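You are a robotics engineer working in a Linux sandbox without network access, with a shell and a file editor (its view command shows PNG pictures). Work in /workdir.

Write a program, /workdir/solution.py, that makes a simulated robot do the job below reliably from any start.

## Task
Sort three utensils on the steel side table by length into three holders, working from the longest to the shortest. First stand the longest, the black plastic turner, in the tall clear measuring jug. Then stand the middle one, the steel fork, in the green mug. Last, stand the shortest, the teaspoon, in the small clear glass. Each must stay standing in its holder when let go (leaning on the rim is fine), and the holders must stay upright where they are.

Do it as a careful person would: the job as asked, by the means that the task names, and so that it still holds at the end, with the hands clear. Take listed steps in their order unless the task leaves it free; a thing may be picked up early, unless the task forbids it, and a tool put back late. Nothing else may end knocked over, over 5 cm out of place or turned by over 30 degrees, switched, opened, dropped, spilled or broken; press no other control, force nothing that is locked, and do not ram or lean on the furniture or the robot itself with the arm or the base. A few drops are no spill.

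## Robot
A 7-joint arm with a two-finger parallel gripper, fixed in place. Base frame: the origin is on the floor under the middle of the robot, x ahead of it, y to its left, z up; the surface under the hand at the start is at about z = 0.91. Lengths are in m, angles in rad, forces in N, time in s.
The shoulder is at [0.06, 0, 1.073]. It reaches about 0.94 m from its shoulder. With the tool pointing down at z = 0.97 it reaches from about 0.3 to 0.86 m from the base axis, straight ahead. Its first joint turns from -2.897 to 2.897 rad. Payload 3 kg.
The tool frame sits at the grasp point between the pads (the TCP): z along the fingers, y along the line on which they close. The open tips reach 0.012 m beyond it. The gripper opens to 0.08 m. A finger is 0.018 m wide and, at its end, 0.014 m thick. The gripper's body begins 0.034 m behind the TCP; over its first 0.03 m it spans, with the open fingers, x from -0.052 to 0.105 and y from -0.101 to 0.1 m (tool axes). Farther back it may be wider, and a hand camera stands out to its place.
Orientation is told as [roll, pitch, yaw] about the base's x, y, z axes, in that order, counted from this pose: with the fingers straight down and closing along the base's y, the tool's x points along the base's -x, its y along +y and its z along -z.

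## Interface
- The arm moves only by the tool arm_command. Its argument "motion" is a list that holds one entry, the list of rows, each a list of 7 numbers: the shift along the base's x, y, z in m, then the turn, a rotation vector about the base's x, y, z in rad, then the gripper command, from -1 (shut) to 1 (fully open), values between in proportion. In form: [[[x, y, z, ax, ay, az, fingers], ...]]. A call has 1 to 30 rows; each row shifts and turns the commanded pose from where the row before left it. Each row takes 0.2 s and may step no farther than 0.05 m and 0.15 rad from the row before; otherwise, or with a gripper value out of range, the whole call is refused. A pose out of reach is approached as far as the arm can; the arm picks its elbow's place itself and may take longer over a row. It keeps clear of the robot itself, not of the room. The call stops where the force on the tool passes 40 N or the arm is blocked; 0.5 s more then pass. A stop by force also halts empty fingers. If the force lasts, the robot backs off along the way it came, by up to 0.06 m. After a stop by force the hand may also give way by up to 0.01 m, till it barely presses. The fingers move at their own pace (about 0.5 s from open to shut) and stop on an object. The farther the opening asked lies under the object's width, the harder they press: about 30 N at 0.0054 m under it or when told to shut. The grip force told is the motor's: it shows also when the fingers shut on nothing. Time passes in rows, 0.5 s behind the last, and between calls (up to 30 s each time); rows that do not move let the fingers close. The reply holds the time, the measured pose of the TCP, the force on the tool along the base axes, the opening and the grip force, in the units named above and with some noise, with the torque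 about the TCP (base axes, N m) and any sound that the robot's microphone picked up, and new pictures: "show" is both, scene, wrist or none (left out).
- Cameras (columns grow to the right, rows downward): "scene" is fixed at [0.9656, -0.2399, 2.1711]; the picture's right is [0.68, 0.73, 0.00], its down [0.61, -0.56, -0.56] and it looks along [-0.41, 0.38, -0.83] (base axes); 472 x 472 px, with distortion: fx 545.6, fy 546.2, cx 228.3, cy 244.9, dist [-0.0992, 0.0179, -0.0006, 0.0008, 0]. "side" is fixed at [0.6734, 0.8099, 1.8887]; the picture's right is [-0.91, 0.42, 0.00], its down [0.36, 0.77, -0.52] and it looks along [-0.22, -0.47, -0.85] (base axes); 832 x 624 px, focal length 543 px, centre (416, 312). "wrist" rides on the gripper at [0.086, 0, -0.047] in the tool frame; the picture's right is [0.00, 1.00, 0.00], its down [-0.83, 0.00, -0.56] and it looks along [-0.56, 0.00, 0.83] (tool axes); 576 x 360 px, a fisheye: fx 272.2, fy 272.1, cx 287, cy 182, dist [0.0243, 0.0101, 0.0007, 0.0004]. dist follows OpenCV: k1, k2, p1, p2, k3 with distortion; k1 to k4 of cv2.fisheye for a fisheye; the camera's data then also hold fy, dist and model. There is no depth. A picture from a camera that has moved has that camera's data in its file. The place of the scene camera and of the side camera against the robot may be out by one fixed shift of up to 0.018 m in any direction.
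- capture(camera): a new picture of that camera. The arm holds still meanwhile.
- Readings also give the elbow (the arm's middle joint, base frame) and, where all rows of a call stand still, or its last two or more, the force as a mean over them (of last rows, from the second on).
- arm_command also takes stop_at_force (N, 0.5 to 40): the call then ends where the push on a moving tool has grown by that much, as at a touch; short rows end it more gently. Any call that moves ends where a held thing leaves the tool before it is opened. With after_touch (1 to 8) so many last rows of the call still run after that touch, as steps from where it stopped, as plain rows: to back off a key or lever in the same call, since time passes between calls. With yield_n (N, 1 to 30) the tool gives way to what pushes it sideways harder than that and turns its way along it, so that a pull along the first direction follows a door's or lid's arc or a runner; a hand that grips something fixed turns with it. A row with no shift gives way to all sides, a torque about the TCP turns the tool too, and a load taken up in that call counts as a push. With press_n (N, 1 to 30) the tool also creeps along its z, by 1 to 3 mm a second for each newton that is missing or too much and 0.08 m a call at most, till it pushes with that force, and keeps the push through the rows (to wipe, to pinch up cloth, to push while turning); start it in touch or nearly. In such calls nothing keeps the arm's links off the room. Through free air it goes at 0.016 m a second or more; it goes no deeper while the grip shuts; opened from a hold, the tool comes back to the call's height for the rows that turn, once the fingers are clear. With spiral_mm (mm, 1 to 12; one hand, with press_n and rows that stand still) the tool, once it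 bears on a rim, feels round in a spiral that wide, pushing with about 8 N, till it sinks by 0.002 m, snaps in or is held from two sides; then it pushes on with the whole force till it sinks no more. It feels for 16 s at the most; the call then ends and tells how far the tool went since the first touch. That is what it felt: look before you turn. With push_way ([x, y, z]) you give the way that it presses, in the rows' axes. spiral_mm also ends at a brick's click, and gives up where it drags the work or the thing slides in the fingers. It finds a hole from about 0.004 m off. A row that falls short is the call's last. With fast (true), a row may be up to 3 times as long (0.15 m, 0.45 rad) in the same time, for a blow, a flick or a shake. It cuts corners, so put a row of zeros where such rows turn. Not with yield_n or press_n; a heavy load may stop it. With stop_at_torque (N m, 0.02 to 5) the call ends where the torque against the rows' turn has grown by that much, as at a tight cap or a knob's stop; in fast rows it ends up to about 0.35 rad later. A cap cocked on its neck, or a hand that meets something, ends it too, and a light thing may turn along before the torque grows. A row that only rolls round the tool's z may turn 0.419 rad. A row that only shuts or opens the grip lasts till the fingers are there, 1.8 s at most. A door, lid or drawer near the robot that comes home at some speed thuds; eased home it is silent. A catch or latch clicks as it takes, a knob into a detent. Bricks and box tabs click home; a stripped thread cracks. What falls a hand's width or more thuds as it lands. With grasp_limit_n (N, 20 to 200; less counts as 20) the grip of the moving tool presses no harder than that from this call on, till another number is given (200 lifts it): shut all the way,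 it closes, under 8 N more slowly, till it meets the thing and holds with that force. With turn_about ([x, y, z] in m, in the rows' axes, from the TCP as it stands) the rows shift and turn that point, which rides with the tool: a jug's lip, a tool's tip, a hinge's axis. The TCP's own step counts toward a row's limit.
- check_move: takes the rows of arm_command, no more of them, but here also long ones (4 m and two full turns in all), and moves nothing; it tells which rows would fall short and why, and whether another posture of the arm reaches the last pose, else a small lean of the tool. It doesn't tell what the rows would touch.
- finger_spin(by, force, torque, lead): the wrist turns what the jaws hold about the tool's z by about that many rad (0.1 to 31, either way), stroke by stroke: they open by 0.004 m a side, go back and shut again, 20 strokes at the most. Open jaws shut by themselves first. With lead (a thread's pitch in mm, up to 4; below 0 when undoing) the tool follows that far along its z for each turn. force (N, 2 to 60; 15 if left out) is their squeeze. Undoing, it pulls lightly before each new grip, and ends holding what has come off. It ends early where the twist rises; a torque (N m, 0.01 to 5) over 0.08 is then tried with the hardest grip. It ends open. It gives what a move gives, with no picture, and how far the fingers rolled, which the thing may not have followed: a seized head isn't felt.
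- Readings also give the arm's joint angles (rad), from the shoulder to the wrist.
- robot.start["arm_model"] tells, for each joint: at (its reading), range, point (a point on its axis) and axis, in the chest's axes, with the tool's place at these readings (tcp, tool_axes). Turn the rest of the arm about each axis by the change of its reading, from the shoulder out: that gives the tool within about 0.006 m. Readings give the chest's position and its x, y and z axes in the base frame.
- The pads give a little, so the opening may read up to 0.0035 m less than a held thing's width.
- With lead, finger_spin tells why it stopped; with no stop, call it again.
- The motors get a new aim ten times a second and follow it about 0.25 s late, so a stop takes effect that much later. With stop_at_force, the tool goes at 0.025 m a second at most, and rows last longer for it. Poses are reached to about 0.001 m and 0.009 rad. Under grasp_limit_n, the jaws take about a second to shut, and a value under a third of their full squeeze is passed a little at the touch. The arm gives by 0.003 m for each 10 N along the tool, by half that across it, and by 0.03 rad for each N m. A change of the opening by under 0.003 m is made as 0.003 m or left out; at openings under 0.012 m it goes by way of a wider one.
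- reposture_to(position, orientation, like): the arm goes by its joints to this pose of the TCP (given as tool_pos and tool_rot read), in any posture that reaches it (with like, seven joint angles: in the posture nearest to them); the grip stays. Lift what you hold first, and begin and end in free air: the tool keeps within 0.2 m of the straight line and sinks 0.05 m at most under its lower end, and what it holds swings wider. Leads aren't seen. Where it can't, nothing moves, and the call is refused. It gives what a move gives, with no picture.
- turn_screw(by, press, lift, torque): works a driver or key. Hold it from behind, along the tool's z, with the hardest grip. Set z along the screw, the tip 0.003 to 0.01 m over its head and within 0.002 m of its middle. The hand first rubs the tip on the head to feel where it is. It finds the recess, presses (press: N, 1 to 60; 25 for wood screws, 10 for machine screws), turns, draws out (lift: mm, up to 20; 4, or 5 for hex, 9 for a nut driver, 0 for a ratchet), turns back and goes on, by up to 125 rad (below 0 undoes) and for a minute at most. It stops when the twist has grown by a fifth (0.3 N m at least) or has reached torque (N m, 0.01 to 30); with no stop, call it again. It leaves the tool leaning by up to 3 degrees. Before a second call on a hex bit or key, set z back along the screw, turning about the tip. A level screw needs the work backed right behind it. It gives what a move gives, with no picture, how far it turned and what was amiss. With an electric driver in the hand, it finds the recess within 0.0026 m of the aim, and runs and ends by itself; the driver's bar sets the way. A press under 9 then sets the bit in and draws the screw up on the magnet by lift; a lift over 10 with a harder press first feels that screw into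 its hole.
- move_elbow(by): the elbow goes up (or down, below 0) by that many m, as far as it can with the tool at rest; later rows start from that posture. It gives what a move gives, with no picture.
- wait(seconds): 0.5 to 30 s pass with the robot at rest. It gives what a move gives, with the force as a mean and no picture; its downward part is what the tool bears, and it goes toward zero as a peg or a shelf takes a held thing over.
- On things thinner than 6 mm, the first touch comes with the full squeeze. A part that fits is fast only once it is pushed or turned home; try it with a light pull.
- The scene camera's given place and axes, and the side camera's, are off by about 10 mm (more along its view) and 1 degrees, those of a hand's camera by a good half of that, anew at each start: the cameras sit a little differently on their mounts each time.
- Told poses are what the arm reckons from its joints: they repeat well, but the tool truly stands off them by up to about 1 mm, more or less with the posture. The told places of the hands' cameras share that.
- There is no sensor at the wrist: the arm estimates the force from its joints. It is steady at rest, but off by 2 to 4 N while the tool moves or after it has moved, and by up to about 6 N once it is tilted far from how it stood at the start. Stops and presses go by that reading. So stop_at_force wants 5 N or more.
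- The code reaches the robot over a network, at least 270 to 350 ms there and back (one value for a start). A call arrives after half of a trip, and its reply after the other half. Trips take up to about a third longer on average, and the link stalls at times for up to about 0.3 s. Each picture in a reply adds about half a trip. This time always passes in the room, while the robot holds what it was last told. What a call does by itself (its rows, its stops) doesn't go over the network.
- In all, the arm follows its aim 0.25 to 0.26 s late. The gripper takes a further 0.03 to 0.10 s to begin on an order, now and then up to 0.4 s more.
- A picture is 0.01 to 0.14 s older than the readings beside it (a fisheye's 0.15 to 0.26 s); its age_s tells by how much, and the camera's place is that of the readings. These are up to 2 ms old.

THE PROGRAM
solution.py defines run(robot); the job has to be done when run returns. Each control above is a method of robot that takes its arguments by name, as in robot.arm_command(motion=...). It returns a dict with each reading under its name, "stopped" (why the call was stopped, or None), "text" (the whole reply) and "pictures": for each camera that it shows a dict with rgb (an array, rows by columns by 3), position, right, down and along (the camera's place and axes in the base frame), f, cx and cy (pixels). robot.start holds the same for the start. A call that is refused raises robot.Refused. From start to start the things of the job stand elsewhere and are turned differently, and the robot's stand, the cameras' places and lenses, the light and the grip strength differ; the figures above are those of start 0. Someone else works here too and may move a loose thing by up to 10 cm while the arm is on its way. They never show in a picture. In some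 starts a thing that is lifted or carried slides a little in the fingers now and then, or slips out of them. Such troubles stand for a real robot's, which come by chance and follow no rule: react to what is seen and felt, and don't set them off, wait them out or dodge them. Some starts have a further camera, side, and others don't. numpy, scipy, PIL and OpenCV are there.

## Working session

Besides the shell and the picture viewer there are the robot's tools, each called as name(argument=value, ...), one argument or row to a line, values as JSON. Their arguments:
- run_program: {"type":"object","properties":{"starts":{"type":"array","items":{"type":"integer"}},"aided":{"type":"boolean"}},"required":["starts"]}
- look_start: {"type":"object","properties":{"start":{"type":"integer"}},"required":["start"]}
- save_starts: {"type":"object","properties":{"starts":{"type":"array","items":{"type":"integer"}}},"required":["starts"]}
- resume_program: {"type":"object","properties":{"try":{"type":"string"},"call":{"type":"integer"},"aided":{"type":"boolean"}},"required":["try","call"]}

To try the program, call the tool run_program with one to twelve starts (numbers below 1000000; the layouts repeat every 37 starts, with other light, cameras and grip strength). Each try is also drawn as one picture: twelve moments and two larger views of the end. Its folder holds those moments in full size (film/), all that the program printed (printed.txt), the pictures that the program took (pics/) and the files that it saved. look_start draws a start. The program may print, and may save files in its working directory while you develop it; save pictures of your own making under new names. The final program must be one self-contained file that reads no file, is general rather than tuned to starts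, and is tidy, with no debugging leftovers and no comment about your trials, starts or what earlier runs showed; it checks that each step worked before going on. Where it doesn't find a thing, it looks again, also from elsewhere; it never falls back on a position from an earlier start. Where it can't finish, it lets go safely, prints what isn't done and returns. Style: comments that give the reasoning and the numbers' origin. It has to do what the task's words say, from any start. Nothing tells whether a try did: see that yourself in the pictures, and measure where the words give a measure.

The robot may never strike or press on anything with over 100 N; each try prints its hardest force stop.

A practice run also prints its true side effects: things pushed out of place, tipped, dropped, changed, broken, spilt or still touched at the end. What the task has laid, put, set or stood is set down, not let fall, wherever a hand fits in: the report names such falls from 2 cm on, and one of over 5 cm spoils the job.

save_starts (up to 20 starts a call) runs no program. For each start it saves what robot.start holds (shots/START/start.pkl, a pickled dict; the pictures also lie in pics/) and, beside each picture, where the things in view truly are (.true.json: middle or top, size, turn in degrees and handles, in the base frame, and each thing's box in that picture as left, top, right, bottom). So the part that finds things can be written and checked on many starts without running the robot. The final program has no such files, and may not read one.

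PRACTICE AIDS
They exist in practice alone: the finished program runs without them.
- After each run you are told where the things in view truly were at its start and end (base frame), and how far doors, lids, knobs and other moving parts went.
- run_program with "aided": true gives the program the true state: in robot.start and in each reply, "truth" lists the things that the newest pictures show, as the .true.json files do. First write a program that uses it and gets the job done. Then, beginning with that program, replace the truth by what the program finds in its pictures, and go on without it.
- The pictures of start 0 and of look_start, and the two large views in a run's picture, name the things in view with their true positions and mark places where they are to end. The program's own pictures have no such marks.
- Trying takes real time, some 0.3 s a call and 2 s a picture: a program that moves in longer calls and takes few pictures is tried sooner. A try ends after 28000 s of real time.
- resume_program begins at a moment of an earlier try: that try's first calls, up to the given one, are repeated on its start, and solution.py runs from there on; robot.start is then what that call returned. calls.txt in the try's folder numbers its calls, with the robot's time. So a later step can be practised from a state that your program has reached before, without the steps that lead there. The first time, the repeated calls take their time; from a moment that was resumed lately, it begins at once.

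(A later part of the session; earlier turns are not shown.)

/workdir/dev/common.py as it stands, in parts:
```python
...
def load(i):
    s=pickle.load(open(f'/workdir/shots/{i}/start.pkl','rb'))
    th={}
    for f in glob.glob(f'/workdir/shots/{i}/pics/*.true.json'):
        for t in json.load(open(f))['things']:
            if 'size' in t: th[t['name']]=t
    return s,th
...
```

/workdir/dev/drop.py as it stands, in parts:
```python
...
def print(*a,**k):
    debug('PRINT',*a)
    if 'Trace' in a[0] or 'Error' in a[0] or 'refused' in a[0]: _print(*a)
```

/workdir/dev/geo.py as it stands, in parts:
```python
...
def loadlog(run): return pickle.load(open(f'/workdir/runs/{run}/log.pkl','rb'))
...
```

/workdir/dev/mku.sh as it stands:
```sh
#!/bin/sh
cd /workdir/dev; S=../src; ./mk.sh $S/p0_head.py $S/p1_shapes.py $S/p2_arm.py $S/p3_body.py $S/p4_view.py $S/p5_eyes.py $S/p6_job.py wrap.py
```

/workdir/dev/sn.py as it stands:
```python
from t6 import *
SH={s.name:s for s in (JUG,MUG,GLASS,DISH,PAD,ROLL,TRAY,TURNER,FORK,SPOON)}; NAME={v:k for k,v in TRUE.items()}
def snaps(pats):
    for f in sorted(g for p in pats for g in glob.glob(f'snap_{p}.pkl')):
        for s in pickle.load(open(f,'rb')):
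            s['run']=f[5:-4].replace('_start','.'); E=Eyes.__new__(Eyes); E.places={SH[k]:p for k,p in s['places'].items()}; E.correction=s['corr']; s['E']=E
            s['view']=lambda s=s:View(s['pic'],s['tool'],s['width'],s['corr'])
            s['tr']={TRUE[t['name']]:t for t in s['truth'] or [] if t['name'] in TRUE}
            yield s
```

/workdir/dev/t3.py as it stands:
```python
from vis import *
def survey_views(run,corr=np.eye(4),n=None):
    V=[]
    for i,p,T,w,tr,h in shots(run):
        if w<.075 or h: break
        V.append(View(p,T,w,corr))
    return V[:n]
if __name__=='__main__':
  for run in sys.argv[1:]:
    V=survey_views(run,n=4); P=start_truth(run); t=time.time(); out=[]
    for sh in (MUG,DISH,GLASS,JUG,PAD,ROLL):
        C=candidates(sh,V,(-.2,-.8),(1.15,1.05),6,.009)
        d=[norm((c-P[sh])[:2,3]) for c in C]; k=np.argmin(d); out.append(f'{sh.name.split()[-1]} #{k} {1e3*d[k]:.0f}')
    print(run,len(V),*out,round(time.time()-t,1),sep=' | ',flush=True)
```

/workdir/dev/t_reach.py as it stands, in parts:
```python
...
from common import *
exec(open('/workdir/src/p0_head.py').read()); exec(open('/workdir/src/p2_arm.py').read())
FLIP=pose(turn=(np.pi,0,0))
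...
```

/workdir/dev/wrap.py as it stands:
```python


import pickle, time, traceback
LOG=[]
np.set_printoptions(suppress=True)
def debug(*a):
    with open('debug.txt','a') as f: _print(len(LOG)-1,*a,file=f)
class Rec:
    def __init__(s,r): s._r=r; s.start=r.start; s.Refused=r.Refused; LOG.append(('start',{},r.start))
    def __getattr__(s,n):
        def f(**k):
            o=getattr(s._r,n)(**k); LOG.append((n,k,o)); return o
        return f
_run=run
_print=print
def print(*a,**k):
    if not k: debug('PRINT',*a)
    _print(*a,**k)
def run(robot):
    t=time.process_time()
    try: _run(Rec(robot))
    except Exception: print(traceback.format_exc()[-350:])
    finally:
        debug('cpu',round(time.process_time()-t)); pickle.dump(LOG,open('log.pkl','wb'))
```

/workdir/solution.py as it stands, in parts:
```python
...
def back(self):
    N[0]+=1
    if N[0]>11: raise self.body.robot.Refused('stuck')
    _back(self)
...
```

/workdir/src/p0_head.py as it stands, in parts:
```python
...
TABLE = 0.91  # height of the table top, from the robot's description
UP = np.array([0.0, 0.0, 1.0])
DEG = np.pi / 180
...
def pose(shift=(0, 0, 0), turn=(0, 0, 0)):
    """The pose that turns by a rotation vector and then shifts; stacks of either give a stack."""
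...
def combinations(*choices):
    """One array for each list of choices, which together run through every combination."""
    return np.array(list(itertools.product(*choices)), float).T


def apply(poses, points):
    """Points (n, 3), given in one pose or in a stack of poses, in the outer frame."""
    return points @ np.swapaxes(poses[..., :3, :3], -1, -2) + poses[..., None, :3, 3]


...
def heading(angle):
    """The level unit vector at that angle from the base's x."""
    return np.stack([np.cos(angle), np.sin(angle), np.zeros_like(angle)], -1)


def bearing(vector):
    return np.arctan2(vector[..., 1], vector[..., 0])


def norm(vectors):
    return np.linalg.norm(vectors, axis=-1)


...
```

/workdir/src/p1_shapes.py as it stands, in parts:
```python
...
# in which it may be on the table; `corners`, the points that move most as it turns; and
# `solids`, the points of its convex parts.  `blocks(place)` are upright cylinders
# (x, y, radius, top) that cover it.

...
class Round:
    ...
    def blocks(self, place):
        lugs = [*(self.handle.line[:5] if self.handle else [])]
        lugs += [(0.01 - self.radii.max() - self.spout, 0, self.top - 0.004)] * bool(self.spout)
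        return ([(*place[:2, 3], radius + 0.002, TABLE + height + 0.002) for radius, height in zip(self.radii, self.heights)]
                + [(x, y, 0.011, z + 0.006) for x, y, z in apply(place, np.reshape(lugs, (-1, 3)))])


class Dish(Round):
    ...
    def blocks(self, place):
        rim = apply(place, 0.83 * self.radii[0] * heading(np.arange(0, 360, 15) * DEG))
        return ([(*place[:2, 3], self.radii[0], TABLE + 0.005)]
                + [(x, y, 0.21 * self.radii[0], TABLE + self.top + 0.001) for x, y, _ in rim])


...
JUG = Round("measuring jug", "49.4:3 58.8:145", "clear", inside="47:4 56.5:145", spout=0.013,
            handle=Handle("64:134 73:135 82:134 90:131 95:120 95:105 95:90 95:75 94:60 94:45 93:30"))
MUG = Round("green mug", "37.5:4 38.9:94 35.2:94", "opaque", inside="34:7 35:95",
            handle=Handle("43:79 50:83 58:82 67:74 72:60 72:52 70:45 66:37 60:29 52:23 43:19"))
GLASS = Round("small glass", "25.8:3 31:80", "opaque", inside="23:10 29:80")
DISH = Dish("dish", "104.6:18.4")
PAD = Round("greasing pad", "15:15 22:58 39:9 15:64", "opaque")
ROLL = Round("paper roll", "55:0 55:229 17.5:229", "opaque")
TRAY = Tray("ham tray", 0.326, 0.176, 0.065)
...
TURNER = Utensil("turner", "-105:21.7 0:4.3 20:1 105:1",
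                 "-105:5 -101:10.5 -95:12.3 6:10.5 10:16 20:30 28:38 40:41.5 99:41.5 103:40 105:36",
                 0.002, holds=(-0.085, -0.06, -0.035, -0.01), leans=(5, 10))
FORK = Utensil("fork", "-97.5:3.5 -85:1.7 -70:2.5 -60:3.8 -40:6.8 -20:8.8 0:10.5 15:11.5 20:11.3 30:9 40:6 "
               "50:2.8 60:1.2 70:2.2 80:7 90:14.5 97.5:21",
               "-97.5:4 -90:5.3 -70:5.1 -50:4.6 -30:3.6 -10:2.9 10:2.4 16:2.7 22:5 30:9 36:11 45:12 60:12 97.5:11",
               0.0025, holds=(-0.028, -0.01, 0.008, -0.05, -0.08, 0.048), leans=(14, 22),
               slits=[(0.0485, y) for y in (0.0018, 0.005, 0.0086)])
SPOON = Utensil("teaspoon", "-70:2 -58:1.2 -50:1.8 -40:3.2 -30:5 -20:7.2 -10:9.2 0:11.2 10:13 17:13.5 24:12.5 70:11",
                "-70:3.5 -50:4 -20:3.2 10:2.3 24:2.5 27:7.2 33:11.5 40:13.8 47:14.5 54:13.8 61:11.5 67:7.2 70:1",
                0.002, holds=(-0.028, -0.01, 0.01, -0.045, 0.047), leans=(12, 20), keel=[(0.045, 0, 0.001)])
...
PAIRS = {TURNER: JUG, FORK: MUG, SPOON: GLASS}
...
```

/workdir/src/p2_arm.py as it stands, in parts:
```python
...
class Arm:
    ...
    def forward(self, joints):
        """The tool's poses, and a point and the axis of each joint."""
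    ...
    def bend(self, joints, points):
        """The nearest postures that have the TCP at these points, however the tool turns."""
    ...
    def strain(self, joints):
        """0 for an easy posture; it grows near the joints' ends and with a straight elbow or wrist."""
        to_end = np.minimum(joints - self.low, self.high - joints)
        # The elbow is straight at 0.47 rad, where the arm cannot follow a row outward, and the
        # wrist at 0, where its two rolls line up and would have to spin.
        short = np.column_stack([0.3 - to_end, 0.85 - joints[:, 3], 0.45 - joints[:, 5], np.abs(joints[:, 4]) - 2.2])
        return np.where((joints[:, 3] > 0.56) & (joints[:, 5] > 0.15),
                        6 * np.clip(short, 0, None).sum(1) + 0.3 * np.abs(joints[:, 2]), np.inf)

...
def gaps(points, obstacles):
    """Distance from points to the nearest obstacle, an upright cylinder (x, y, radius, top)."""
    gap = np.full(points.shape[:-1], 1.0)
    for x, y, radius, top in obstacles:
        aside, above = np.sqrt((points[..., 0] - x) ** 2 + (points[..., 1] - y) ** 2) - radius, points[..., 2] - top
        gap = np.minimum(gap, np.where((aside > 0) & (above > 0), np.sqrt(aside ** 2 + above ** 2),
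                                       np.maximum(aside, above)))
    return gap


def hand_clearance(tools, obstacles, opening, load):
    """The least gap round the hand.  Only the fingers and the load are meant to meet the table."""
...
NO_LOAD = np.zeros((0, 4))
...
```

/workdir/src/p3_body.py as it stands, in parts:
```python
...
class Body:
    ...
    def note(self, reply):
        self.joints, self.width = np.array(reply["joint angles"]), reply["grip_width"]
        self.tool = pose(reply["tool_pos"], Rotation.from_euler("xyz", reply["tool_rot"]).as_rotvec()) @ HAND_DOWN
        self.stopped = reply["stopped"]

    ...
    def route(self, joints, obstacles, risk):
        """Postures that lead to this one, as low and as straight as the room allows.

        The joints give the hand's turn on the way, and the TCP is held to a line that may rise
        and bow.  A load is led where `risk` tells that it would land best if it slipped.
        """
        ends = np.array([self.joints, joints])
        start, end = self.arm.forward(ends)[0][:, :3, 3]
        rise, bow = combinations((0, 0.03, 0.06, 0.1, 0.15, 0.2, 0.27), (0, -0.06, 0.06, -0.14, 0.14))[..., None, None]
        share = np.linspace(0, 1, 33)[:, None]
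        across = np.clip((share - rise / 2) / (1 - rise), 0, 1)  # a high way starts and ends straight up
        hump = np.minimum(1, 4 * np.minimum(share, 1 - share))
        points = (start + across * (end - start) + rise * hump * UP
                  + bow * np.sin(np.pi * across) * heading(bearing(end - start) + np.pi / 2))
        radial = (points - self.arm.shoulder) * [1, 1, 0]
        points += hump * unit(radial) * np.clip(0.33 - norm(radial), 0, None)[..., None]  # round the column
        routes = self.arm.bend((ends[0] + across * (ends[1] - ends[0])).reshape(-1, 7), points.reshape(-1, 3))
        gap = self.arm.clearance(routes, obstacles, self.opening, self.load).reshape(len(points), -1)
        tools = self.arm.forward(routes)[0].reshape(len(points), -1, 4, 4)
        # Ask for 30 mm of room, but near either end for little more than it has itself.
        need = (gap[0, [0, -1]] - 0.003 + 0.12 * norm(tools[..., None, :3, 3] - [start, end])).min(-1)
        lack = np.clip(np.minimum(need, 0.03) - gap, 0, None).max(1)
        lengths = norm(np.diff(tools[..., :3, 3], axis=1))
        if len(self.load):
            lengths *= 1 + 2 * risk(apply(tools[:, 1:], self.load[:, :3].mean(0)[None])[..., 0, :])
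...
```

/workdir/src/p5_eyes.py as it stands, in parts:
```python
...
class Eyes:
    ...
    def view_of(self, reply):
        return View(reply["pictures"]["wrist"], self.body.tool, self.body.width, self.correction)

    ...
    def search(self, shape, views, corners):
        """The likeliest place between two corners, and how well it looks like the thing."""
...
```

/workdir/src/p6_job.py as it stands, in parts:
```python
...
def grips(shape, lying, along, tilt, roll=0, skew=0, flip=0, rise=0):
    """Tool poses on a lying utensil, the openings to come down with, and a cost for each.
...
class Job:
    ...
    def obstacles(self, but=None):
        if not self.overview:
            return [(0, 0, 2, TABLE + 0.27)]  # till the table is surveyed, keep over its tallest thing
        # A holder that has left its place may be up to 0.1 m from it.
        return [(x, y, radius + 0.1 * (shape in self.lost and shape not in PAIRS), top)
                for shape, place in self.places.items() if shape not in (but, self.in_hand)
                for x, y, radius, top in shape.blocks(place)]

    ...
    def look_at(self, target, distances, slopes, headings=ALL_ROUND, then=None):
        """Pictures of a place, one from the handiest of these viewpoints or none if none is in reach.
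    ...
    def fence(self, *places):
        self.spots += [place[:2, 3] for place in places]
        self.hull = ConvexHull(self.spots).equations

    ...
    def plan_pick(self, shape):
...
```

View /workdir/runs/015_start15/film.png

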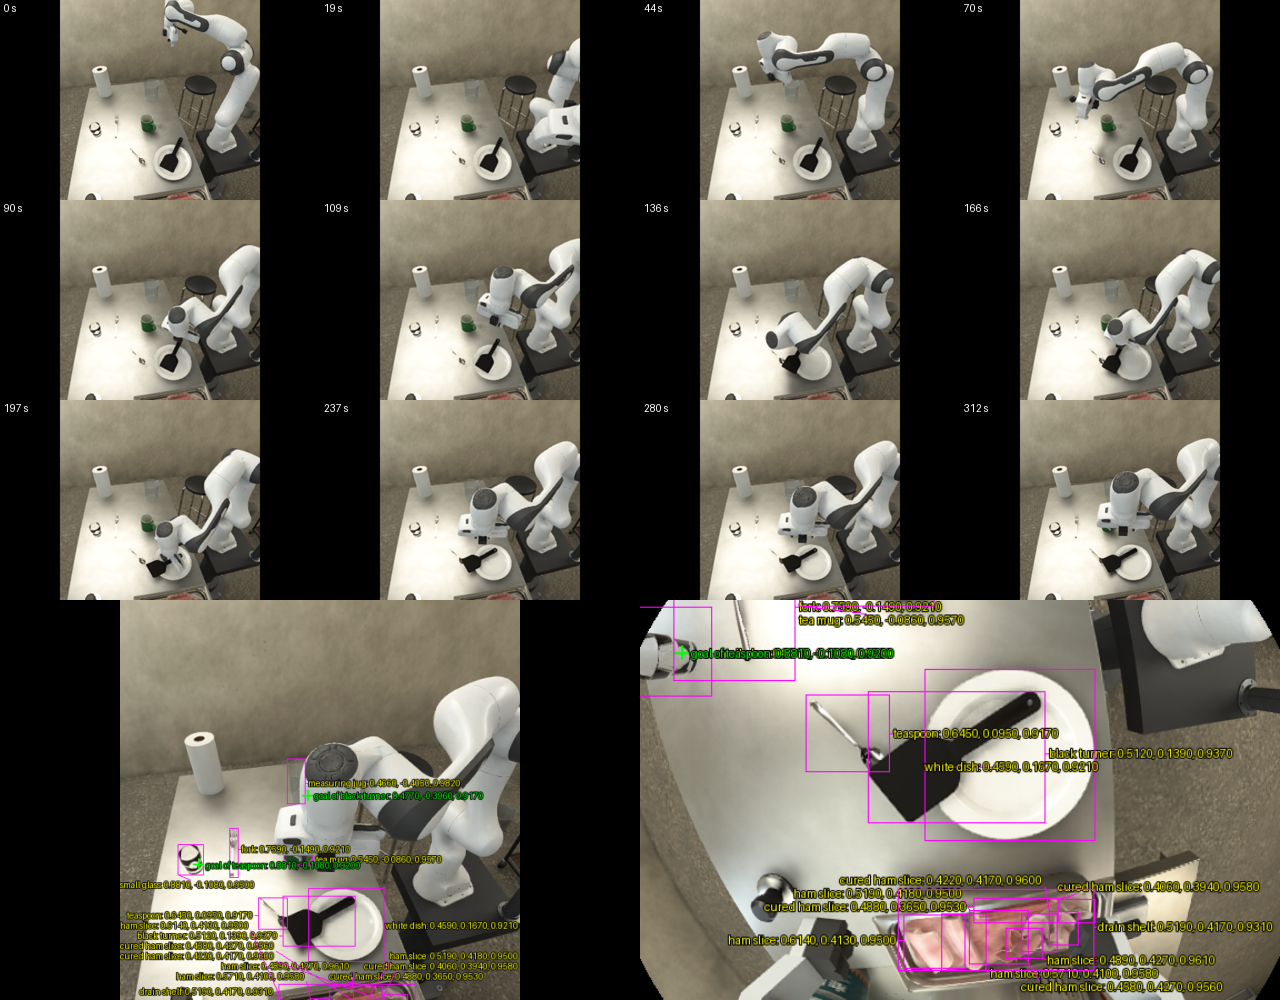

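```bash
cd /workdir/dev; export OMP_NUM_THREADS=1; timeout 550 python snap.py 015_start15; for s in 22 19 23 17; do echo == $s; grep -E "PRINT|search" ../runs/015_start$s/debug.txt | tail -n +8 | cut -c1-120 | head -24; done
```

```text
015_start15 parts at 51
015_start15 13
== 22
35 search fork [0.493 0.316 0.91 ] [   0.49 3040.79] [2.54, 2.19, 1.87, 1.67]
38 search fork [0.493 0.316 0.91 ] [   0.49 3701.47] [2.65, 2.29, 1.88, 1.61]
38 search teaspoon [0.362 0.669 0.91 ] [  0.42 703.62] [1.41, 1.13, 0.73, 0.64]
41 search teaspoon [0.361 0.67  0.91 ] [  0.38 919.8 ] [1.26, 0.94, 0.64, 0.53]
41 search teaspoon [0.361 0.67  0.91 ] [  0.38 919.68] [1.25, 0.94, 0.66, 0.31]
43 search teaspoon [0.36 0.67 0.91] [   0.42 1146.25] [1.59, 1.25, 0.82, 0.6]
58 PRINT Trouble: the DROP.
65 search fork [0.099 0.395 0.91 ] [  0.28 944.42] [0.7, 0.54, 0.63, 0.42, 0.53, 0.36, 0.43, 0.23]
67 search fork [0.043 0.415 0.91 ] [  0.26 978.93] [0.62, 0.36, 0.36, 0.24, 0.35, 0.13]
67 search fork [0.042 0.415 0.91 ] [  0.29 909.95] [0.76, 0.71, 0.48, 0.15]
69 search fork [0.005 0.292 0.91 ] [   0.3  1319.81] [0.9, 0.86, 0.67, 0.38]
75 PRINT Trouble: the fork is not where it was.
87 search fork [0.173 0.265 0.91 ] [  0.32 712.13] [0.9, 0.54, 0.79, 0.5]
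91 search fork [0.198 0.243 0.91 ] [   0.32 1240.89] [1.01, 0.52, 0.91, 0.52]
91 search fork [0.178 0.263 0.91 ] [   0.28 1339.83] [0.79, 0.19, 0.79, 0.5]
95 search fork [0.236 0.204 0.91 ] [   0.31 1650.18] [0.99, 0.54, 0.84, 0.75]
109 search fork [0.246 0.194 0.91 ] [   0.3  1588.75] [0.95, 0.57, 0.68, 0.22]
114 search fork [0.197 0.242 0.91 ] [   0.26 2543.27] [0.77, 0.37, 0.64, 0.38]
114 search fork [-0.178  0.137  0.91 ] [  0.32 492.43] [0.78, 0.5, 0.61, 0.6]
131 search fork [-0.176  0.144  0.91 ] [   0.18 1077.94] [0.2, 0.06, 0.02, -0.06]
131 search fork [ 0.275 -0.202  0.923] [  0.28 383.41] [0.35, 0.54, 0.31, 0.21]
131 PRINT Trouble: there is no clear way for the arm.
133 PRINT Trouble: there is no clear way for the arm.
135 PRINT Trouble: there is no clear way for the arm.
== 19
35 search fork [0.672 0.292 0.91 ] [   0.53 1935.56] [2.53, 2.05, 1.55, 1.37]
39 search fork [0.672 0.293 0.91 ] [   0.55 2721.44] [2.9, 2.33, 1.83, 1.46]
39 search teaspoon [0.325 0.624 0.91 ] [  0.59 759.61] [2.32, 1.67, 0.69, 1.08]
43 search teaspoon [0.326 0.622 0.91 ] [   0.6  1091.32] [2.61, 1.87, 0.89, 1.05]
56 PRINT Trouble: the utensil slipped out of the fingers.
63 search fork [0.705 0.281 0.91 ] [   0.56 1113.7 ] [2.39, 2.19, 1.08, 1.25]
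65 search fork [0.705 0.28  0.91 ] [   0.55 1755.76] [2.61, 2.41, 1.23, 1.45]
80 PRINT Trouble: the DROP.
86 search fork [0.096 0.319 0.923] [  0.28 647.67] [0.54, 0.54, 0.59, 0.5, 0.2, 0.1, 0.19, 0.12]
88 search fork [0.162 0.296 0.923] [   0.25 1009.46] [0.5, 0.15, 0.07, 0.04, 0.48, 0.15, 0.52, 0.17]
88 search fork [0.143 0.305 0.91 ] [   0.28 1437.85] [0.77, 0.51, 0.62, 0.51, 0.64, 0.53, 0.33, 0.46]
90 search fork [0.163 0.292 0.91 ] [   0.23 1741.87] [0.51, 0.4, 0.41, 0.38, 0.24, 0.1, 0.15, 0.05]
102 search fork [ 0.565 -0.19   0.91 ] [   0.29 1104.31] [0.78, 0.69, 0.66, 0.52]
105 search fork [ 0.572 -0.193  0.91 ] [   0.3 1753. ] [0.98, 0.86, 0.72, 0.56]
105 search fork [ 0.566 -0.188  0.91 ] [   0.3  1770.64] [0.96, 0.71, 0.32, 0.23, 0.37, 0.17]
107 search fork [ 0.571 -0.192  0.91 ] [   0.29 2412.36] [0.97, 0.86, 0.23, 0.14]
107 search fork [0.163 0.292 0.91 ] [   0.23 1742.37] [0.32, 0.23, 0.37, 0.17, 0.51, 0.39, 0.48, 0.37]
112 search fork [0.164 0.291 0.91 ] [   0.22 2291.51] [0.46, 0.34, 0.43, 0.31, 0.06, 0.04, 0.04, 0.03]
112 PRINT Trouble: the fork is nowhere to be seen.
119 search fork [-0.012  0.399  0.91 ] [  0.25 761.61] [0.52, 0.42, 0.35, 0.12, 0.32, -0.02]
122 search fork [0.03  0.276 0.91 ] [   0.3  1078.91] [0.87, 0.81, 0.42, 0.34]
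122 search fork [-0.013  0.398  0.91 ] [   0.24 1366.65] [0.58, 0.52, 0.54, 0.42]
124 search fork [0.072 0.359 0.933] [   0.21 2405.37] [0.34, 0.31, 0.37, 0.37, 0.11, -0.16, 0.14, -0.09]
137 search fork [ 0.566 -0.191  0.91 ] [   0.3 1083.2] [0.89, 0.81, 0.79, 0.67]
== 23
33 search fork [0.744 0.262 0.91 ] [   0.4  1817.86] [1.64, 1.23, 1.22, 0.98]
37 search fork [0.748 0.266 0.91 ] [   0.48 2607.12] [2.32, 1.98, 1.53, 1.38]
37 search teaspoon [0.447 0.417 0.91 ] [   0.58 1037.25] [2.45, 1.81, 1.2, 1.21]
40 search teaspoon [0.447 0.417 0.91 ] [   0.54 1307.37] [2.35, 1.57, 1.32, 1.1]
53 PRINT Trouble: the DROP.
61 search teaspoon [0.062 0.314 0.91 ] [  0.36 453.69] [0.97, 0.82, 0.58, 0.32, 0.68, 0.27, 0.66, 0.38]
64 search teaspoon [0.066 0.3   0.91 ] [  0.33 738.42] [0.94, 0.84, 0.63, 0.51, 0.68, 0.84, 0.87]
64 PRINT Trouble: no grip reaches the teaspoon.
73 search teaspoon [0.078 0.281 0.91 ] [  0.29 533.45] [0.69, 0.56, 0.67, 0.53, 0.55, 0.2]
77 search teaspoon [0.078 0.281 0.919] [  0.32 803.05] [0.85, 0.86, 0.5, 0.38, 0.74, 0.73, 0.65, 0.67]
77 search teaspoon [0.054 0.129 0.91 ] [  0.28 697.65] [0.65, 0.43, 0.63, 0.46, 0.62, 0.51]
82 search teaspoon [0.139 0.235 0.91 ] [  0.29 961.52] [0.76, 0.43, 0.58, 0.38, 0.58, 0.33]
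98 search teaspoon [0.27  0.014 0.91 ] [  0.33 148.95] [0.63, 0.56, 0.49, 0.17]
104 search teaspoon [ 0.349 -0.044  0.91 ] [  0.33 400.47] [0.81, 0.45, 0.23, 0.25]
104 search teaspoon [0.064 0.356 0.925] [  0.31 773.6 ] [0.71, 0.66, 0.75, 0.67, 0.54, 0.09]
109 search teaspoon [0.106 0.417 0.918] [   0.33 1132.26] [0.94, 0.95, 0.38, 0.5, 0.9, 0.88, 0.58, 0.41]
109 search teaspoon [0.071 0.374 0.91 ] [   0.29 1094.55] [0.83, 0.72, 0.81, 0.75, 0.6, 0.5, 0.64, 0.42]
111 search teaspoon [0.065 0.334 0.91 ] [   0.31 1456.57] [0.99, 0.81, 0.92, 0.76, 1.0, 0.63, 0.9, 0.68]
111 PRINT Trouble: the teaspoon is nowhere to be seen.
119 search teaspoon [0.124 0.241 0.91 ] [  0.37 522.97] [1.06, 0.83, 0.86, 0.83, 0.89, 0.8, 0.71, 0.65]
123 search teaspoon [0.122 0.242 0.91 ] [  0.33 805.62] [0.97, 0.95, 0.74, 0.72, 0.71, 0.36, 0.73, 0.55]
123 search teaspoon [0.124 0.241 0.91 ] [  0.34 770.68] [1.01, 0.8, 0.74, 0.71, 0.83, 0.65, 0.68, 0.71]
127 search teaspoon [0.124 0.241 0.91 ] [   0.35 1029.5 ] [1.12, 0.84, 0.76, 0.72, 0.9, 0.71, 0.83, 0.78]
141 search teaspoon [0.125 0.241 0.91 ] [   0.35 1020.87] [1.11, 0.84, 0.8, 0.73, 0.93, 0.73, 0.98, 0.6]
== 17
34 search fork [0.761 0.159 0.91 ] [   0.47 1771.06] [2.11, 1.29, 1.16, 0.98]
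38 search fork [0.761 0.159 0.91 ] [   0.53 2563.34] [2.7, 2.03, 1.58, 1.17]
38 search teaspoon [0.661 0.367 0.91 ] [  0.42 669.41] [1.39, 0.98, 0.61, 0.64]
41 search teaspoon [0.66 0.37 0.91] [   0.54 1009.34] [2.21, 1.64, 0.99, 1.05]
53 PRINT Trouble: the utensil slipped out of the fingers.
61 search teaspoon [0.683 0.399 0.91 ] [  0.59 463.76] [2.06, 1.14, 1.03, 0.93]
63 search teaspoon [0.682 0.399 0.91 ] [  0.63 732.67] [2.47, 1.6, 1.14, 0.92]
72 PRINT Trouble: the utensil slipped out of the fingers.
79 search teaspoon [0.687 0.402 0.91 ] [  0.66 497.87] [2.43, 1.61, 0.79, 0.85]
81 search teaspoon [0.687 0.403 0.91 ] [  0.65 766.67] [2.65, 1.79, 1.02, 0.99]
97 PRINT Trouble: the DROP.
104 search teaspoon [0.064 0.323 0.91 ] [  0.32 504.61] [0.81, 0.57, 0.53, 0.47, 0.72, 0.75, 0.64, 0.59]
106 search teaspoon [0.003 0.249 0.91 ] [  0.32 324.19] [0.72, 0.65, 0.58, 0.53, 0.52, 0.49]
106 search teaspoon [0.076 0.379 0.91 ] [  0.3  819.22] [0.82, 0.71, 0.79, 0.59, 0.72, 0.65]
108 search teaspoon [0.075 0.378 0.91 ] [   0.31 1092.37] [0.93, 0.73, 0.87, 0.73, 0.55, 0.3, 0.36, 0.27]
120 search teaspoon [0.075 0.378 0.91 ] [   0.31 1149.11] [0.91, 0.72, 0.86, 0.71, 0.47, 0.48]
126 search teaspoon [0.075 0.378 0.91 ] [   0.3  1433.62] [0.9, 0.66, 0.86, 0.76, 0.66, 0.46, 0.57, 0.39]
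126 search teaspoon [0.075 0.378 0.91 ] [   0.3 1433.6] [0.9, 0.66, 0.86, 0.76, 0.85, 0.38, 0.58, 0.45]
128 search teaspoon [0.076 0.378 0.91 ] [   0.29 1719.59] [0.89, 0.62, 0.85, 0.43, 0.72, 0.54, 0.57, 0.34]
128 search teaspoon [0.076 0.378 0.91 ] [   0.29 1719.62] [0.89, 0.62, 0.85, 0.42, 0.56, 0.55]
130 search teaspoon [0.076 0.378 0.91 ] [   0.28 2004.89] [0.88, 0.55, 0.58, 0.37, 0.65, 0.53, 0.59, 0.36]
130 PRINT Trouble: the teaspoon is nowhere to be seen.
136 search teaspoon [0.072 0.289 0.925] [  0.31 468.97] [0.65, 0.63, 0.69, 0.38, 0.62, 0.65, 0.52, 0.43]
140 search teaspoon [0.064 0.312 0.91 ] [  0.3 759.4] [0.77, 0.47, 0.19, 0.12, 0.77, 0.68, 0.34, 0.36]
```

```bash
cd /workdir/dev; cat t6.py | head -40; cat t23.py; sed -n '/^131/,$p' ../runs/015_start22/debug.txt | head -30; grep -E "^(12[0-9]|13[0-9]) " ../runs/015_start22/calls.txt | cut -c1-220
```

```text
from t3 import *
def cal_views(run):
    C,pl=pickle.load(open(f'cal_{run}.pkl','rb')); V=survey_views(run,C); P=start_truth(run)
    for sh in P:
        if sh.name in pl: P[sh]=pl[sh.name]
    return V,P
def crop(v,sh,place,size=300,gamma=.7,extra=(),dots=True):
    m,n,l=v.trace(sh,place[None]); m=m[0]; c=complex((m.real.min()+m.real.max())/2,(m.imag.min()+m.imag.max())/2); r=max(np.ptp(m.real),np.ptp(m.imag))*.75+5
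    k=size/(2*r); M=np.array([[k,0,size/2-k*c.real],[0,k,size/2-k*c.imag]])
    im=cv2.warpAffine(np.uint8(255*(v.rgb/255)**gamma),M,(size,size),flags=cv2.INTER_CUBIC)
    for s2,p2,col in [(sh,place,(255,0,0)),*extra][not dots:]:
        m,n,l=v.trace(s2,p2[None])
        for p,ll in zip(m[0],l[0]):
            q=(p-c)*k+size/2*(1+1j)
            if abs(q)<1e4: cv2.circle(im,(int(q.real*16),int(q.imag*16)),18,col if ll>0 else (0,0,255),-1,cv2.LINE_AA,4)
    return im
if __name__=='__main__':
    ims=[]
    D=[cal_views(r) for r in ('009_start2','009_start7','009_start14')]
    for sh in (MUG,JUG,GLASS,PAD,ROLL,TRAY):
        for V,P in D:
            pl=P[sh]
            if sh in (PAD,ROLL,TRAY): pl=fit(sh,pl,(.01,.01,0,0,0,.05*(sh is TRAY)),V)
            for v in sorted(V,key=lambda v:-agreement(sh,pl,[v])[1])[:2]: ims.append(lab(crop(v,sh,pl),'%.2f'%agreement(sh,pl,[v])[0]))
    save('a.png',tile(ims,6))
from sn import *
import vis
for run in sys.argv[1:]:
    s=list(snaps([run]))[-1]; E=s['E']; S=shots(run); seen=None; prev=['','']
    for l in open(f'/workdir/runs/{run}/debug.txt'):
        w=l.split()+['','']
        if w[1]=='follow' and prev[1]=='search' and w[2]=='turner' and int(w[0])>50:
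            k=[x[0] for x in S].index(int(w[0])); t=S[k][4]['black turner']
            if t['centre']!=seen and t['centre'][2]>.9:
                seen=t['centre']; V=[View(x[1],x[2],x[3],E.correction) for x in S[k-2:k+1]]; c=np.array(t['centre'][:2]); t0=time.time()
                vis.debug=lambda *a:print('   ',*a[3:],end=' ')
                p,a=E.search(TURNER,V,(c-.13,c+.13)); e=apply(p,TURNER.edges)
                print(run[9:],w[0],'true',t['tilt'],t['foot_top_z'],'fit %.0f'%(np.arccos(p[2,2])/DEG),np.round([e[:,2].min(),e[:,2].max()],3),np.round(1e3*(apply(p,np.array([[0,0,.0114]]))[0]-t['centre'])),'%.1fs'%(time.time()-t0))
        prev=w
131 search fork [-0.176  0.144  0.91 ] [   0.18 1077.94] [0.2, 0.06, 0.02, -0.06]
131 follow fork 0.28 0.26 532 1.9
131 search fork [ 0.275 -0.202  0.923] [  0.28 383.41] [0.35, 0.54, 0.31, 0.21]
131 route 0.27 -0.06 0.069 -0.039
131 PRINT Trouble: there is no clear way for the arm.
133 route 0.03 -0.14 0.091 -0.061
133 PRINT Trouble: there is no clear way for the arm.
135 route 0.2 -0.14 0.072 -0.042
135 PRINT Trouble: there is no clear way for the arm.
136 route 0.2 -0.14 0.072 -0.042
136 PRINT Trouble: there is no clear way for the arm.
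137 route 0.2 -0.14 0.072 -0.042
137 PRINT Trouble: there is no clear way for the arm.
138 route 0.2 -0.14 0.072 -0.042
138 PRINT Trouble: there is no clear way for the arm.
139 route 0.2 -0.14 0.072 -0.042
139 PRINT Trouble: there is no clear way for the arm.
140 route 0.2 -0.14 0.072 -0.042
140 PRINT Trouble: there is no clear way for the arm.
141 route 0.2 -0.14 0.072 -0.042
141 PRINT Trouble: there is no clear way for the arm.
142 route 0.2 -0.14 0.072 -0.042
142 PRINT Trouble: there is no clear way for the arm.
142 PRINT The robot refused a call: stuck
143 PRINT Not done: the turner was not seen standing in the measuring jug.
143 PRINT Not done: the fork was not seen standing in the green mug.
143 PRINT Not done: the teaspoon was not seen standing in the small glass.
143 cpu 65
120 225.7 s reposture_to
121 227.0 s reposture_to
122 228.6 s reposture_to
123 235.9 s arm_command
124 243.6 s reposture_to
125 245.3 s reposture_to
126 246.7 s reposture_to
127 247.9 s reposture_to
128 249.3 s reposture_to
129 250.6 s reposture_to
130 251.8 s reposture_to
131 252.1 s capture
132 258.3 s arm_command
133 259.8 s arm_command
134 261.7 s arm_command
135 263.2 s arm_command
136 265.1 s arm_command
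137 266.9 s arm_command
138 268.7 s arm_command
139 270.4 s arm_command
```

```bash
cd /workdir/dev; export OMP_NUM_THREADS=1; cat > t24.py <<'E'
import sys,pickle,numpy as np
from geo import loadlog
src=''.join(open(f'/workdir/src/{n}.py').read() for n in 'p0_head p1_shapes p2_arm p3_body p4_view p5_eyes p6_job'.split())
debug=lambda *a:0
exec(src)
np.set_printoptions(suppress=True,precision=3,linewidth=160)
run_='015_start15'
L=loadlog(run_); s=pickle.load(open(f'snap_{run_}.pkl','rb'))[-1]
SH={x.name:x for x in (JUG,MUG,GLASS,DISH,PAD,ROLL,TRAY,TURNER,FORK,SPOON)}
class R: start=L[0][2]
J=Job(R); J.places.update({SH[k]:p for k,p in s['places'].items()}); J.eyes.correction=s['corr']; J.overview=[1]; J.fence(*J.places.values())
V=[]
for i,(n,k,o) in enumerate(L):
    if 'joint angles' in o: J.body.note(o)
    if n=='capture' and 163<i<=170: V.append(J.eyes.view_of(o))
c=np.array([.512,.139]); p,a=J.eyes.search(TURNER,V,(c-.13,c+.13)); J.places[TURNER]=p
print(p,a,[t for t in L[170][2]['truth'] if 'turner' in t['name']])
print(apply(p,TURNER.spine[::4]), norm(apply(p,TURNER.spine[::4])[:,:2]-J.places[DISH][:2,3]))
for rise in (0,.003,.006,.009):
    opts=combinations(TURNER.holds,(0,-12,12,-24,24),(0,),(0,),(0,),(rise,))
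    t,o,c=grips(TURNER,p,*opts)
    print(rise); print(np.c_[opts[:2].T,c,o,t[:,2,3],1e3*hand_clearance(t,J.obstacles(TURNER),np.median(o),NO_LOAD)])
E
timeout 500 python t24.py
```

```text
[[ 0.924 -0.356 -0.138  0.515]
 [ 0.354  0.935 -0.037  0.139]
 [ 0.142 -0.014  0.99   0.927]
 [ 0.     0.     0.     1.   ]] 0.8604094002388376 [{'name': 'black turner', 'centre': [0.512, 0.139, 0.937], 'size': [0.211, 0.084, 0.025], 'yaw': -159.0, 'tilt': 12, 'foot_top_z': [0.902, 0.972]}]
[[0.415 0.101 0.933]
 [0.435 0.109 0.933]
 [0.454 0.116 0.933]
 [0.474 0.124 0.932]
 [0.494 0.131 0.932]
 [0.514 0.139 0.931]
 [0.534 0.146 0.931]
 [0.553 0.154 0.934]
 [0.573 0.161 0.937]
 [0.592 0.169 0.94 ]
 [0.612 0.176 0.943]] [0.079 0.063 0.05  0.045 0.049 0.061 0.077 0.095 0.114 0.133 0.153]
0
[[ -0.085   0.      0.      0.038   0.933 -10.401]
 [ -0.085 -12.      0.      0.038   0.933 -10.336]
 [ -0.085  12.      0.      0.038   0.933 -10.336]
 [ -0.085 -24.      0.      0.038   0.933 -10.142]
 [ -0.085  24.      0.      0.038   0.933 -10.142]
 [ -0.06    0.      0.      0.037   0.932 -10.939]
 [ -0.06  -12.      0.      0.037   0.932 -10.874]
 [ -0.06   12.      0.      0.037   0.932 -10.874]
 [ -0.06  -24.      0.      0.037   0.932 -10.68 ]
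 [ -0.06   24.      0.      0.037   0.932 -10.68 ]
 [ -0.035   0.      0.      0.036   0.932 -11.478]
 [ -0.035 -12.      0.      0.036   0.932 -11.412]
 [ -0.035  12.      0.      0.036   0.932 -11.412]
 [ -0.035 -24.      0.      0.036   0.932 -11.218]
 [ -0.035  24.      0.      0.036   0.932 -11.218]
 [ -0.01    0.      0.      0.036   0.931 -12.016]
 [ -0.01  -12.      0.      0.036   0.931 -11.951]
 [ -0.01   12.      0.      0.036   0.931 -11.951]
 [ -0.01  -24.      0.      0.036   0.931 -11.757]
 [ -0.01   24.      0.      0.036   0.931 -11.757]]
0.003
[[ -0.085   0.      0.      0.038   0.936  -7.401]
 [ -0.085 -12.      0.      0.038   0.936  -7.336]
 [ -0.085  12.      0.      0.038   0.936  -7.336]
 [ -0.085 -24.      0.      0.038   0.936  -7.142]
 [ -0.085  24.      0.      0.038   0.936  -7.142]
 [ -0.06    0.      0.      0.037   0.935  -7.939]
 [ -0.06  -12.      0.      0.037   0.935  -7.874]
 [ -0.06   12.      0.      0.037   0.935  -7.874]
 [ -0.06  -24.      0.      0.037   0.935  -7.68 ]
 [ -0.06   24.      0.      0.037   0.935  -7.68 ]
 [ -0.035   0.      0.      0.036   0.935  -8.478]
 [ -0.035 -12.      0.      0.036   0.935  -8.412]
 [ -0.035  12.      0.      0.036   0.935  -8.412]
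 [ -0.035 -24.      0.      0.036   0.935  -8.218]
 [ -0.035  24.      0.      0.036   0.935  -8.218]
 [ -0.01    0.      0.      0.036   0.934  -9.016]
 [ -0.01  -12.      0.      0.036   0.934  -8.951]
 [ -0.01   12.      0.      0.036   0.934  -8.951]
 [ -0.01  -24.      0.      0.036   0.934  -8.757]
 [ -0.01   24.      0.      0.036   0.934  -8.757]]
0.006
[[ -0.085   0.      0.      0.038   0.939  -4.401]
 [ -0.085 -12.      0.      0.038   0.939  -4.336]
 [ -0.085  12.      0.      0.038   0.939  -4.336]
 [ -0.085 -24.      0.      0.038   0.939  -4.142]
 [ -0.085  24.      0.      0.038   0.939  -4.142]
 [ -0.06    0.      0.      0.037   0.938  -4.939]
 [ -0.06  -12.      0.      0.037   0.938  -4.874]
 [ -0.06   12.      0.      0.037   0.938  -4.874]
 [ -0.06  -24.      0.      0.037   0.938  -4.68 ]
 [ -0.06   24.      0.      0.037   0.938  -4.68 ]
 [ -0.035   0.      0.      0.036   0.938  -5.478]
 [ -0.035 -12.      0.      0.036   0.938  -5.412]
 [ -0.035  12.      0.      0.036   0.938  -5.412]
 [ -0.035 -24.      0.      0.036   0.938  -5.218]
 [ -0.035  24.      0.      0.036   0.938  -5.218]
 [ -0.01    0.      0.      0.036   0.937  -6.016]
 [ -0.01  -12.      0.      0.036   0.937  -5.951]
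 [ -0.01   12.      0.      0.036   0.937  -5.951]
 [ -0.01  -24.      0.      0.036   0.937  -5.757]
 [ -0.01   24.      0.      0.036   0.937  -5.757]]
0.009
[[ -0.085   0.      0.      0.038   0.942  -1.401]
 [ -0.085 -12.      0.      0.038   0.942  -1.336]
 [ -0.085  12.      0.      0.038   0.942  -1.336]
 [ -0.085 -24.      0.      0.038   0.942  -1.142]
 [ -0.085  24.      0.      0.038   0.942  -1.142]
 [ -0.06    0.      0.      0.037   0.941  -1.939]
 [ -0.06  -12.      0.      0.037   0.941  -1.874]
 [ -0.06   12.      0.      0.037   0.941  -1.874]
 [ -0.06  -24.      0.      0.037   0.941  -1.68 ]
 [ -0.06   24.      0.      0.037   0.941  -1.68 ]
 [ -0.035   0.      0.      0.036   0.941  -2.478]
 [ -0.035 -12.      0.      0.036   0.941  -2.412]
 [ -0.035  12.      0.      0.036   0.941  -2.412]
 [ -0.035 -24.      0.      0.036   0.941  -2.218]
 [ -0.035  24.      0.      0.036   0.941  -2.218]
 [ -0.01    0.      0.      0.036   0.94   -3.016]
 [ -0.01  -12.      0.      0.036   0.94   -2.951]
 [ -0.01   12.      0.      0.036   0.94   -2.951]
 [ -0.01  -24.      0.      0.036   0.94   -2.757]
 [ -0.01   24.      0.      0.036   0.94   -2.757]]
```

```bash
cd /workdir; python - <<'E'
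import re
def sub(f,a,b):
    s=open(f).read(); assert s.count(a)==1,(f,a,s.count(a)); open(f,'w').write(s.replace(a,b))
sub('src/p1_shapes.py','''        rim = apply(place, 0.83 * self.radii[0] * heading(np.arange(0, 360, 15) * DEG))
        return ([(*place[:2, 3], self.radii[0], TABLE + 0.005)]
                + [(x, y, 0.21 * self.radii[0], TABLE + self.top + 0.001) for x, y, _ in rim])
''','''        hollows = self.radii[0] * np.array([0, 0.65, 0.74, 0.83, 0.92])
        return [(*place[:2, 3], self.radii[0] + 0.003, TABLE + top, hollow)
                for top, hollow in zip(np.linspace(0.005, self.top + 0.001, 5), hollows)]
''')
sub('src/p1_shapes.py','''`blocks(place)` are upright cylinders
# (x, y, radius, top) that cover it.''','''`blocks(place)` are upright cylinders
# (x, y, radius, top) that cover it; a fifth number is the radius of a hollow in one.''')
sub('src/p2_arm.py','''    """Distance from points to the nearest obstacle, an upright cylinder (x, y, radius, top)."""
    gap = np.full(points.shape[:-1], 1.0)
    for x, y, radius, top in obstacles:
        aside, above = np.sqrt((points[..., 0] - x) ** 2 + (points[..., 1] - y) ** 2) - radius, points[..., 2] - top
''','''    """Distance from points to the nearest of these blocks."""
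    gap = np.full(points.shape[:-1], 1.0)
    for x, y, radius, top, *hollow in obstacles:
        distance = np.sqrt((points[..., 0] - x) ** 2 + (points[..., 1] - y) ** 2)
        aside = np.maximum(distance - radius, hollow[0] - distance) if hollow else distance - radius
        above = points[..., 2] - top
''')
sub('src/p6_job.py','''        return [(x, y, radius + 0.1 * (shape in self.lost and shape not in PAIRS), top)
                for shape, place in self.places.items() if shape not in (but, self.in_hand)
                for x, y, radius, top in shape.blocks(place)]''','''        return [(x, y, radius + 0.1 * (shape in self.lost and shape not in PAIRS), *rest)
                for shape, place in self.places.items() if shape not in (but, self.in_hand)
                for x, y, radius, *rest in shape.blocks(place)]''')
sub('src/p3_body.py','''        The joints give the hand's turn on the way, and the TCP is held to a line that may rise
        and bow.  A load is led where `risk` tells that it would land best if it slipped.
''','''        The joints give the hand's turn on the way, and the TCP is held to a line that may rise
        and bow, or else swings round the robot as the joints take it.  A load is led where
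        `risk` tells that it would land best if it slipped.
''')
sub('src/p3_body.py','''        rise, bow = combinations((0, 0.03, 0.06, 0.1, 0.15, 0.2, 0.27), (0, -0.06, 0.06, -0.14, 0.14))[..., None, None]
''','''        rises, bows = (0, 0.03, 0.06, 0.1, 0.15, 0.2, 0.27), (0, -0.06, 0.06, -0.14, 0.14, np.nan)  # the last swings
        rise, bow = combinations(rises, bows)[..., None, None]
''')
sub('src/p3_body.py','''        points = (start + across * (end - start) + rise * hump * UP
                  + bow * np.sin(np.pi * across) * heading(bearing(end - start) + np.pi / 2))
''','''        direct = (ends[0] + across * (ends[1] - ends[0])).reshape(-1, 7)
        bowed = start + across * (end - start) + bow * np.sin(np.pi * across) * heading(bearing(end - start) + np.pi / 2)
        swung = self.arm.forward(direct)[0][:, :3, 3].reshape(bowed.shape)
        points = np.where(np.isnan(bow), swung, bowed) + rise * hump * UP
''')
sub('src/p3_body.py','''self.arm.bend((ends[0] + across * (ends[1] - ends[0])).reshape(-1, 7), points.reshape(-1, 3))''','''self.arm.bend(direct, points.reshape(-1, 3))''')
E
cd dev; export OMP_NUM_THREADS=1; sed -i '/^for rise in/,$d' t24.py; cat >> t24.py <<'E'
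plan,o=J.plan_pick(TURNER); print(plan.cost,o,np.linalg.inv(p)@plan.tools[0])
# the wide swing of start 22
run_='015_start22'; L=loadlog(run_); R.start=L[0][2]; J=Job(R); J.body.note(L[130][2]); print(J.body.joints,J.body.tool[:3,3])
debug=print
J.overview=[1]; J.places[DISH]=pose((.1,.35,TABLE))
J.arrive=lambda plan:(print(plan.joints[-1]),J.body.route(plan.joints[-1],J.obstacles(),J.risk)); J.look=lambda:0
J.look_at(np.array([.275,-.202,.923]),[0.25, 0.3], [50, 65, 80])
E
timeout 500 python t24.py | tail -12
```

```text
 [0.534 0.146 0.931]
 [0.553 0.154 0.934]
 [0.573 0.161 0.937]
 [0.592 0.169 0.94 ]
 [0.612 0.176 0.943]] [0.079 0.063 0.05  0.045 0.049 0.061 0.077 0.095 0.114 0.133 0.153]
5.470462745900645 0.037352475247524754 [[-0.729  0.    -0.684 -0.059]
 [-0.01   1.     0.011 -0.   ]
 [ 0.684  0.014 -0.729  0.023]
 [ 0.     0.     0.     1.   ]]
[ 2.525 -1.557  0.356  2.951  0.232  1.491  0.49 ] [-0.13   0.054  1.116]
[-1.06  -1.039  0.267  2.67   0.225  1.483  0.339]
route 0.0 0.0 0.07 -0.04Traceback (most recent call last):
  File "/workdir/dev/t24.py", line 25, in <module>
    J.look_at(np.array([.275,-.202,.923]),[0.25, 0.3], [50, 65, 80])
    ~~~~~~~~~^^^^^^^^^^^^^^^^^^^^^^^^^^^^^^^^^^^^^^^^^^^^^^^^^^^^^^^
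  File "<string>", line 1207, in look_at
  File "/workdir/dev/t24.py", line 24, in <lambda>
    J.arrive=lambda plan:(print(plan.joints[-1]),J.body.route(plan.joints[-1],J.obstacles(),J.risk)); J.look=lambda:0
                                                 ~~~~~~~~~~~~^^^^^^^^^^^^^^^^^^^^^^^^^^^^^^^^^^^^^^
  File "<string>", line 566, in route
Trouble: there is no clear way for the arm
```

```bash
cd /workdir/dev; export OMP_NUM_THREADS=1; cat > t25.py <<'E'
import glob,numpy as np,os
from geo import loadlog
for r in sorted(glob.glob('/workdir/runs/01[123]_*')):
    try: L=loadlog(os.path.basename(r))
    except Exception as e: print(r,e); continue
    j=np.array([o['joint angles'] for n,k,o in L if 'joint angles' in o]); print(os.path.basename(r),j[:,0].min(),j[:,0].max(),j[:,3].max())
E
timeout 550 python t25.py; du -sh /workdir/runs; df -h /workdir | tail -1
```

```text
011_start0 -0.955 1.232 2.728
011_start7 -1.134 1.281 2.731
012_start11 -1.134 1.328 2.8
012_start13 -1.143 1.353 2.653
012_start15 -1.073 0.937 2.691
012_start16 -0.885 1.374 2.782
012_start2 -1.14 1.157 2.59
012_start4 -1.134 1.25 2.663
012_start5 -1.145 1.19 2.822
012_start9 -1.143 1.531 2.663
013_start17 -1.138 1.189 2.922
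013_start19 -1.133 1.223 2.763
013_start2 -1.138 1.161 2.717
013_start21 -1.133 1.36 2.798
013_start22 -1.141 1.173 2.721
013_start23 -1.223 1.187 2.82
013_start24 -1.138 1.316 2.655
013_start5 -1.147 1.206 2.822
3.0G	/workdir/runs
/dev/vda        252G  4.9G   77G   7% /
```

```bash
cd /workdir; python - <<'E'
def sub(f,a,b):
    s=open(f).read(); assert s.count(a)==1,(f,a,s.count(a)); open(f,'w').write(s.replace(a,b))
def unsub(f,b,a): sub(f,a,b)
unsub('src/p3_body.py','''        The joints give the hand's turn on the way, and the TCP is held to a line that may rise
        and bow.  A load is led where `risk` tells that it would land best if it slipped.
''','''        The joints give the hand's turn on the way, and the TCP is held to a line that may rise
        and bow, or else swings round the robot as the joints take it.  A load is led where
        `risk` tells that it would land best if it slipped.
''')
unsub('src/p3_body.py','''        rise, bow = combinations((0, 0.03, 0.06, 0.1, 0.15, 0.2, 0.27), (0, -0.06, 0.06, -0.14, 0.14))[..., None, None]
''','''        rises, bows = (0, 0.03, 0.06, 0.1, 0.15, 0.2, 0.27), (0, -0.06, 0.06, -0.14, 0.14, np.nan)  # the last swings
        rise, bow = combinations(rises, bows)[..., None, None]
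''')
unsub('src/p3_body.py','''        points = (start + across * (end - start) + rise * hump * UP
                  + bow * np.sin(np.pi * across) * heading(bearing(end - start) + np.pi / 2))
''','''        direct = (ends[0] + across * (ends[1] - ends[0])).reshape(-1, 7)
        bowed = start + across * (end - start) + bow * np.sin(np.pi * across) * heading(bearing(end - start) + np.pi / 2)
        swung = self.arm.forward(direct)[0][:, :3, 3].reshape(bowed.shape)
        points = np.where(np.isnan(bow), swung, bowed) + rise * hump * UP
''')
unsub('src/p3_body.py','''self.arm.bend((ends[0] + across * (ends[1] - ends[0])).reshape(-1, 7), points.reshape(-1, 3))''','''self.arm.bend(direct, points.reshape(-1, 3))''')
sub('src/p2_arm.py','''        # wrist at 0, where its two rolls line up and would have to spin.
''','''        # wrist at 0, where its two rolls line up and would have to spin.  Turned past 1.9 rad,
        # the shoulder could take the hand behind the mast, from where no route leads back.
''')
sub('src/p2_arm.py','''np.where((joints[:, 3] > 0.56) & (joints[:, 5] > 0.15),''','''np.where((joints[:, 3] > 0.56) & (joints[:, 5] > 0.15) & (np.abs(joints[:, 0]) < 1.9),''')
E
cd dev; ./mku.sh; python -c "import ast;ast.parse(open('/workdir/solution.py').read())"
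```

```text
(no output)
```

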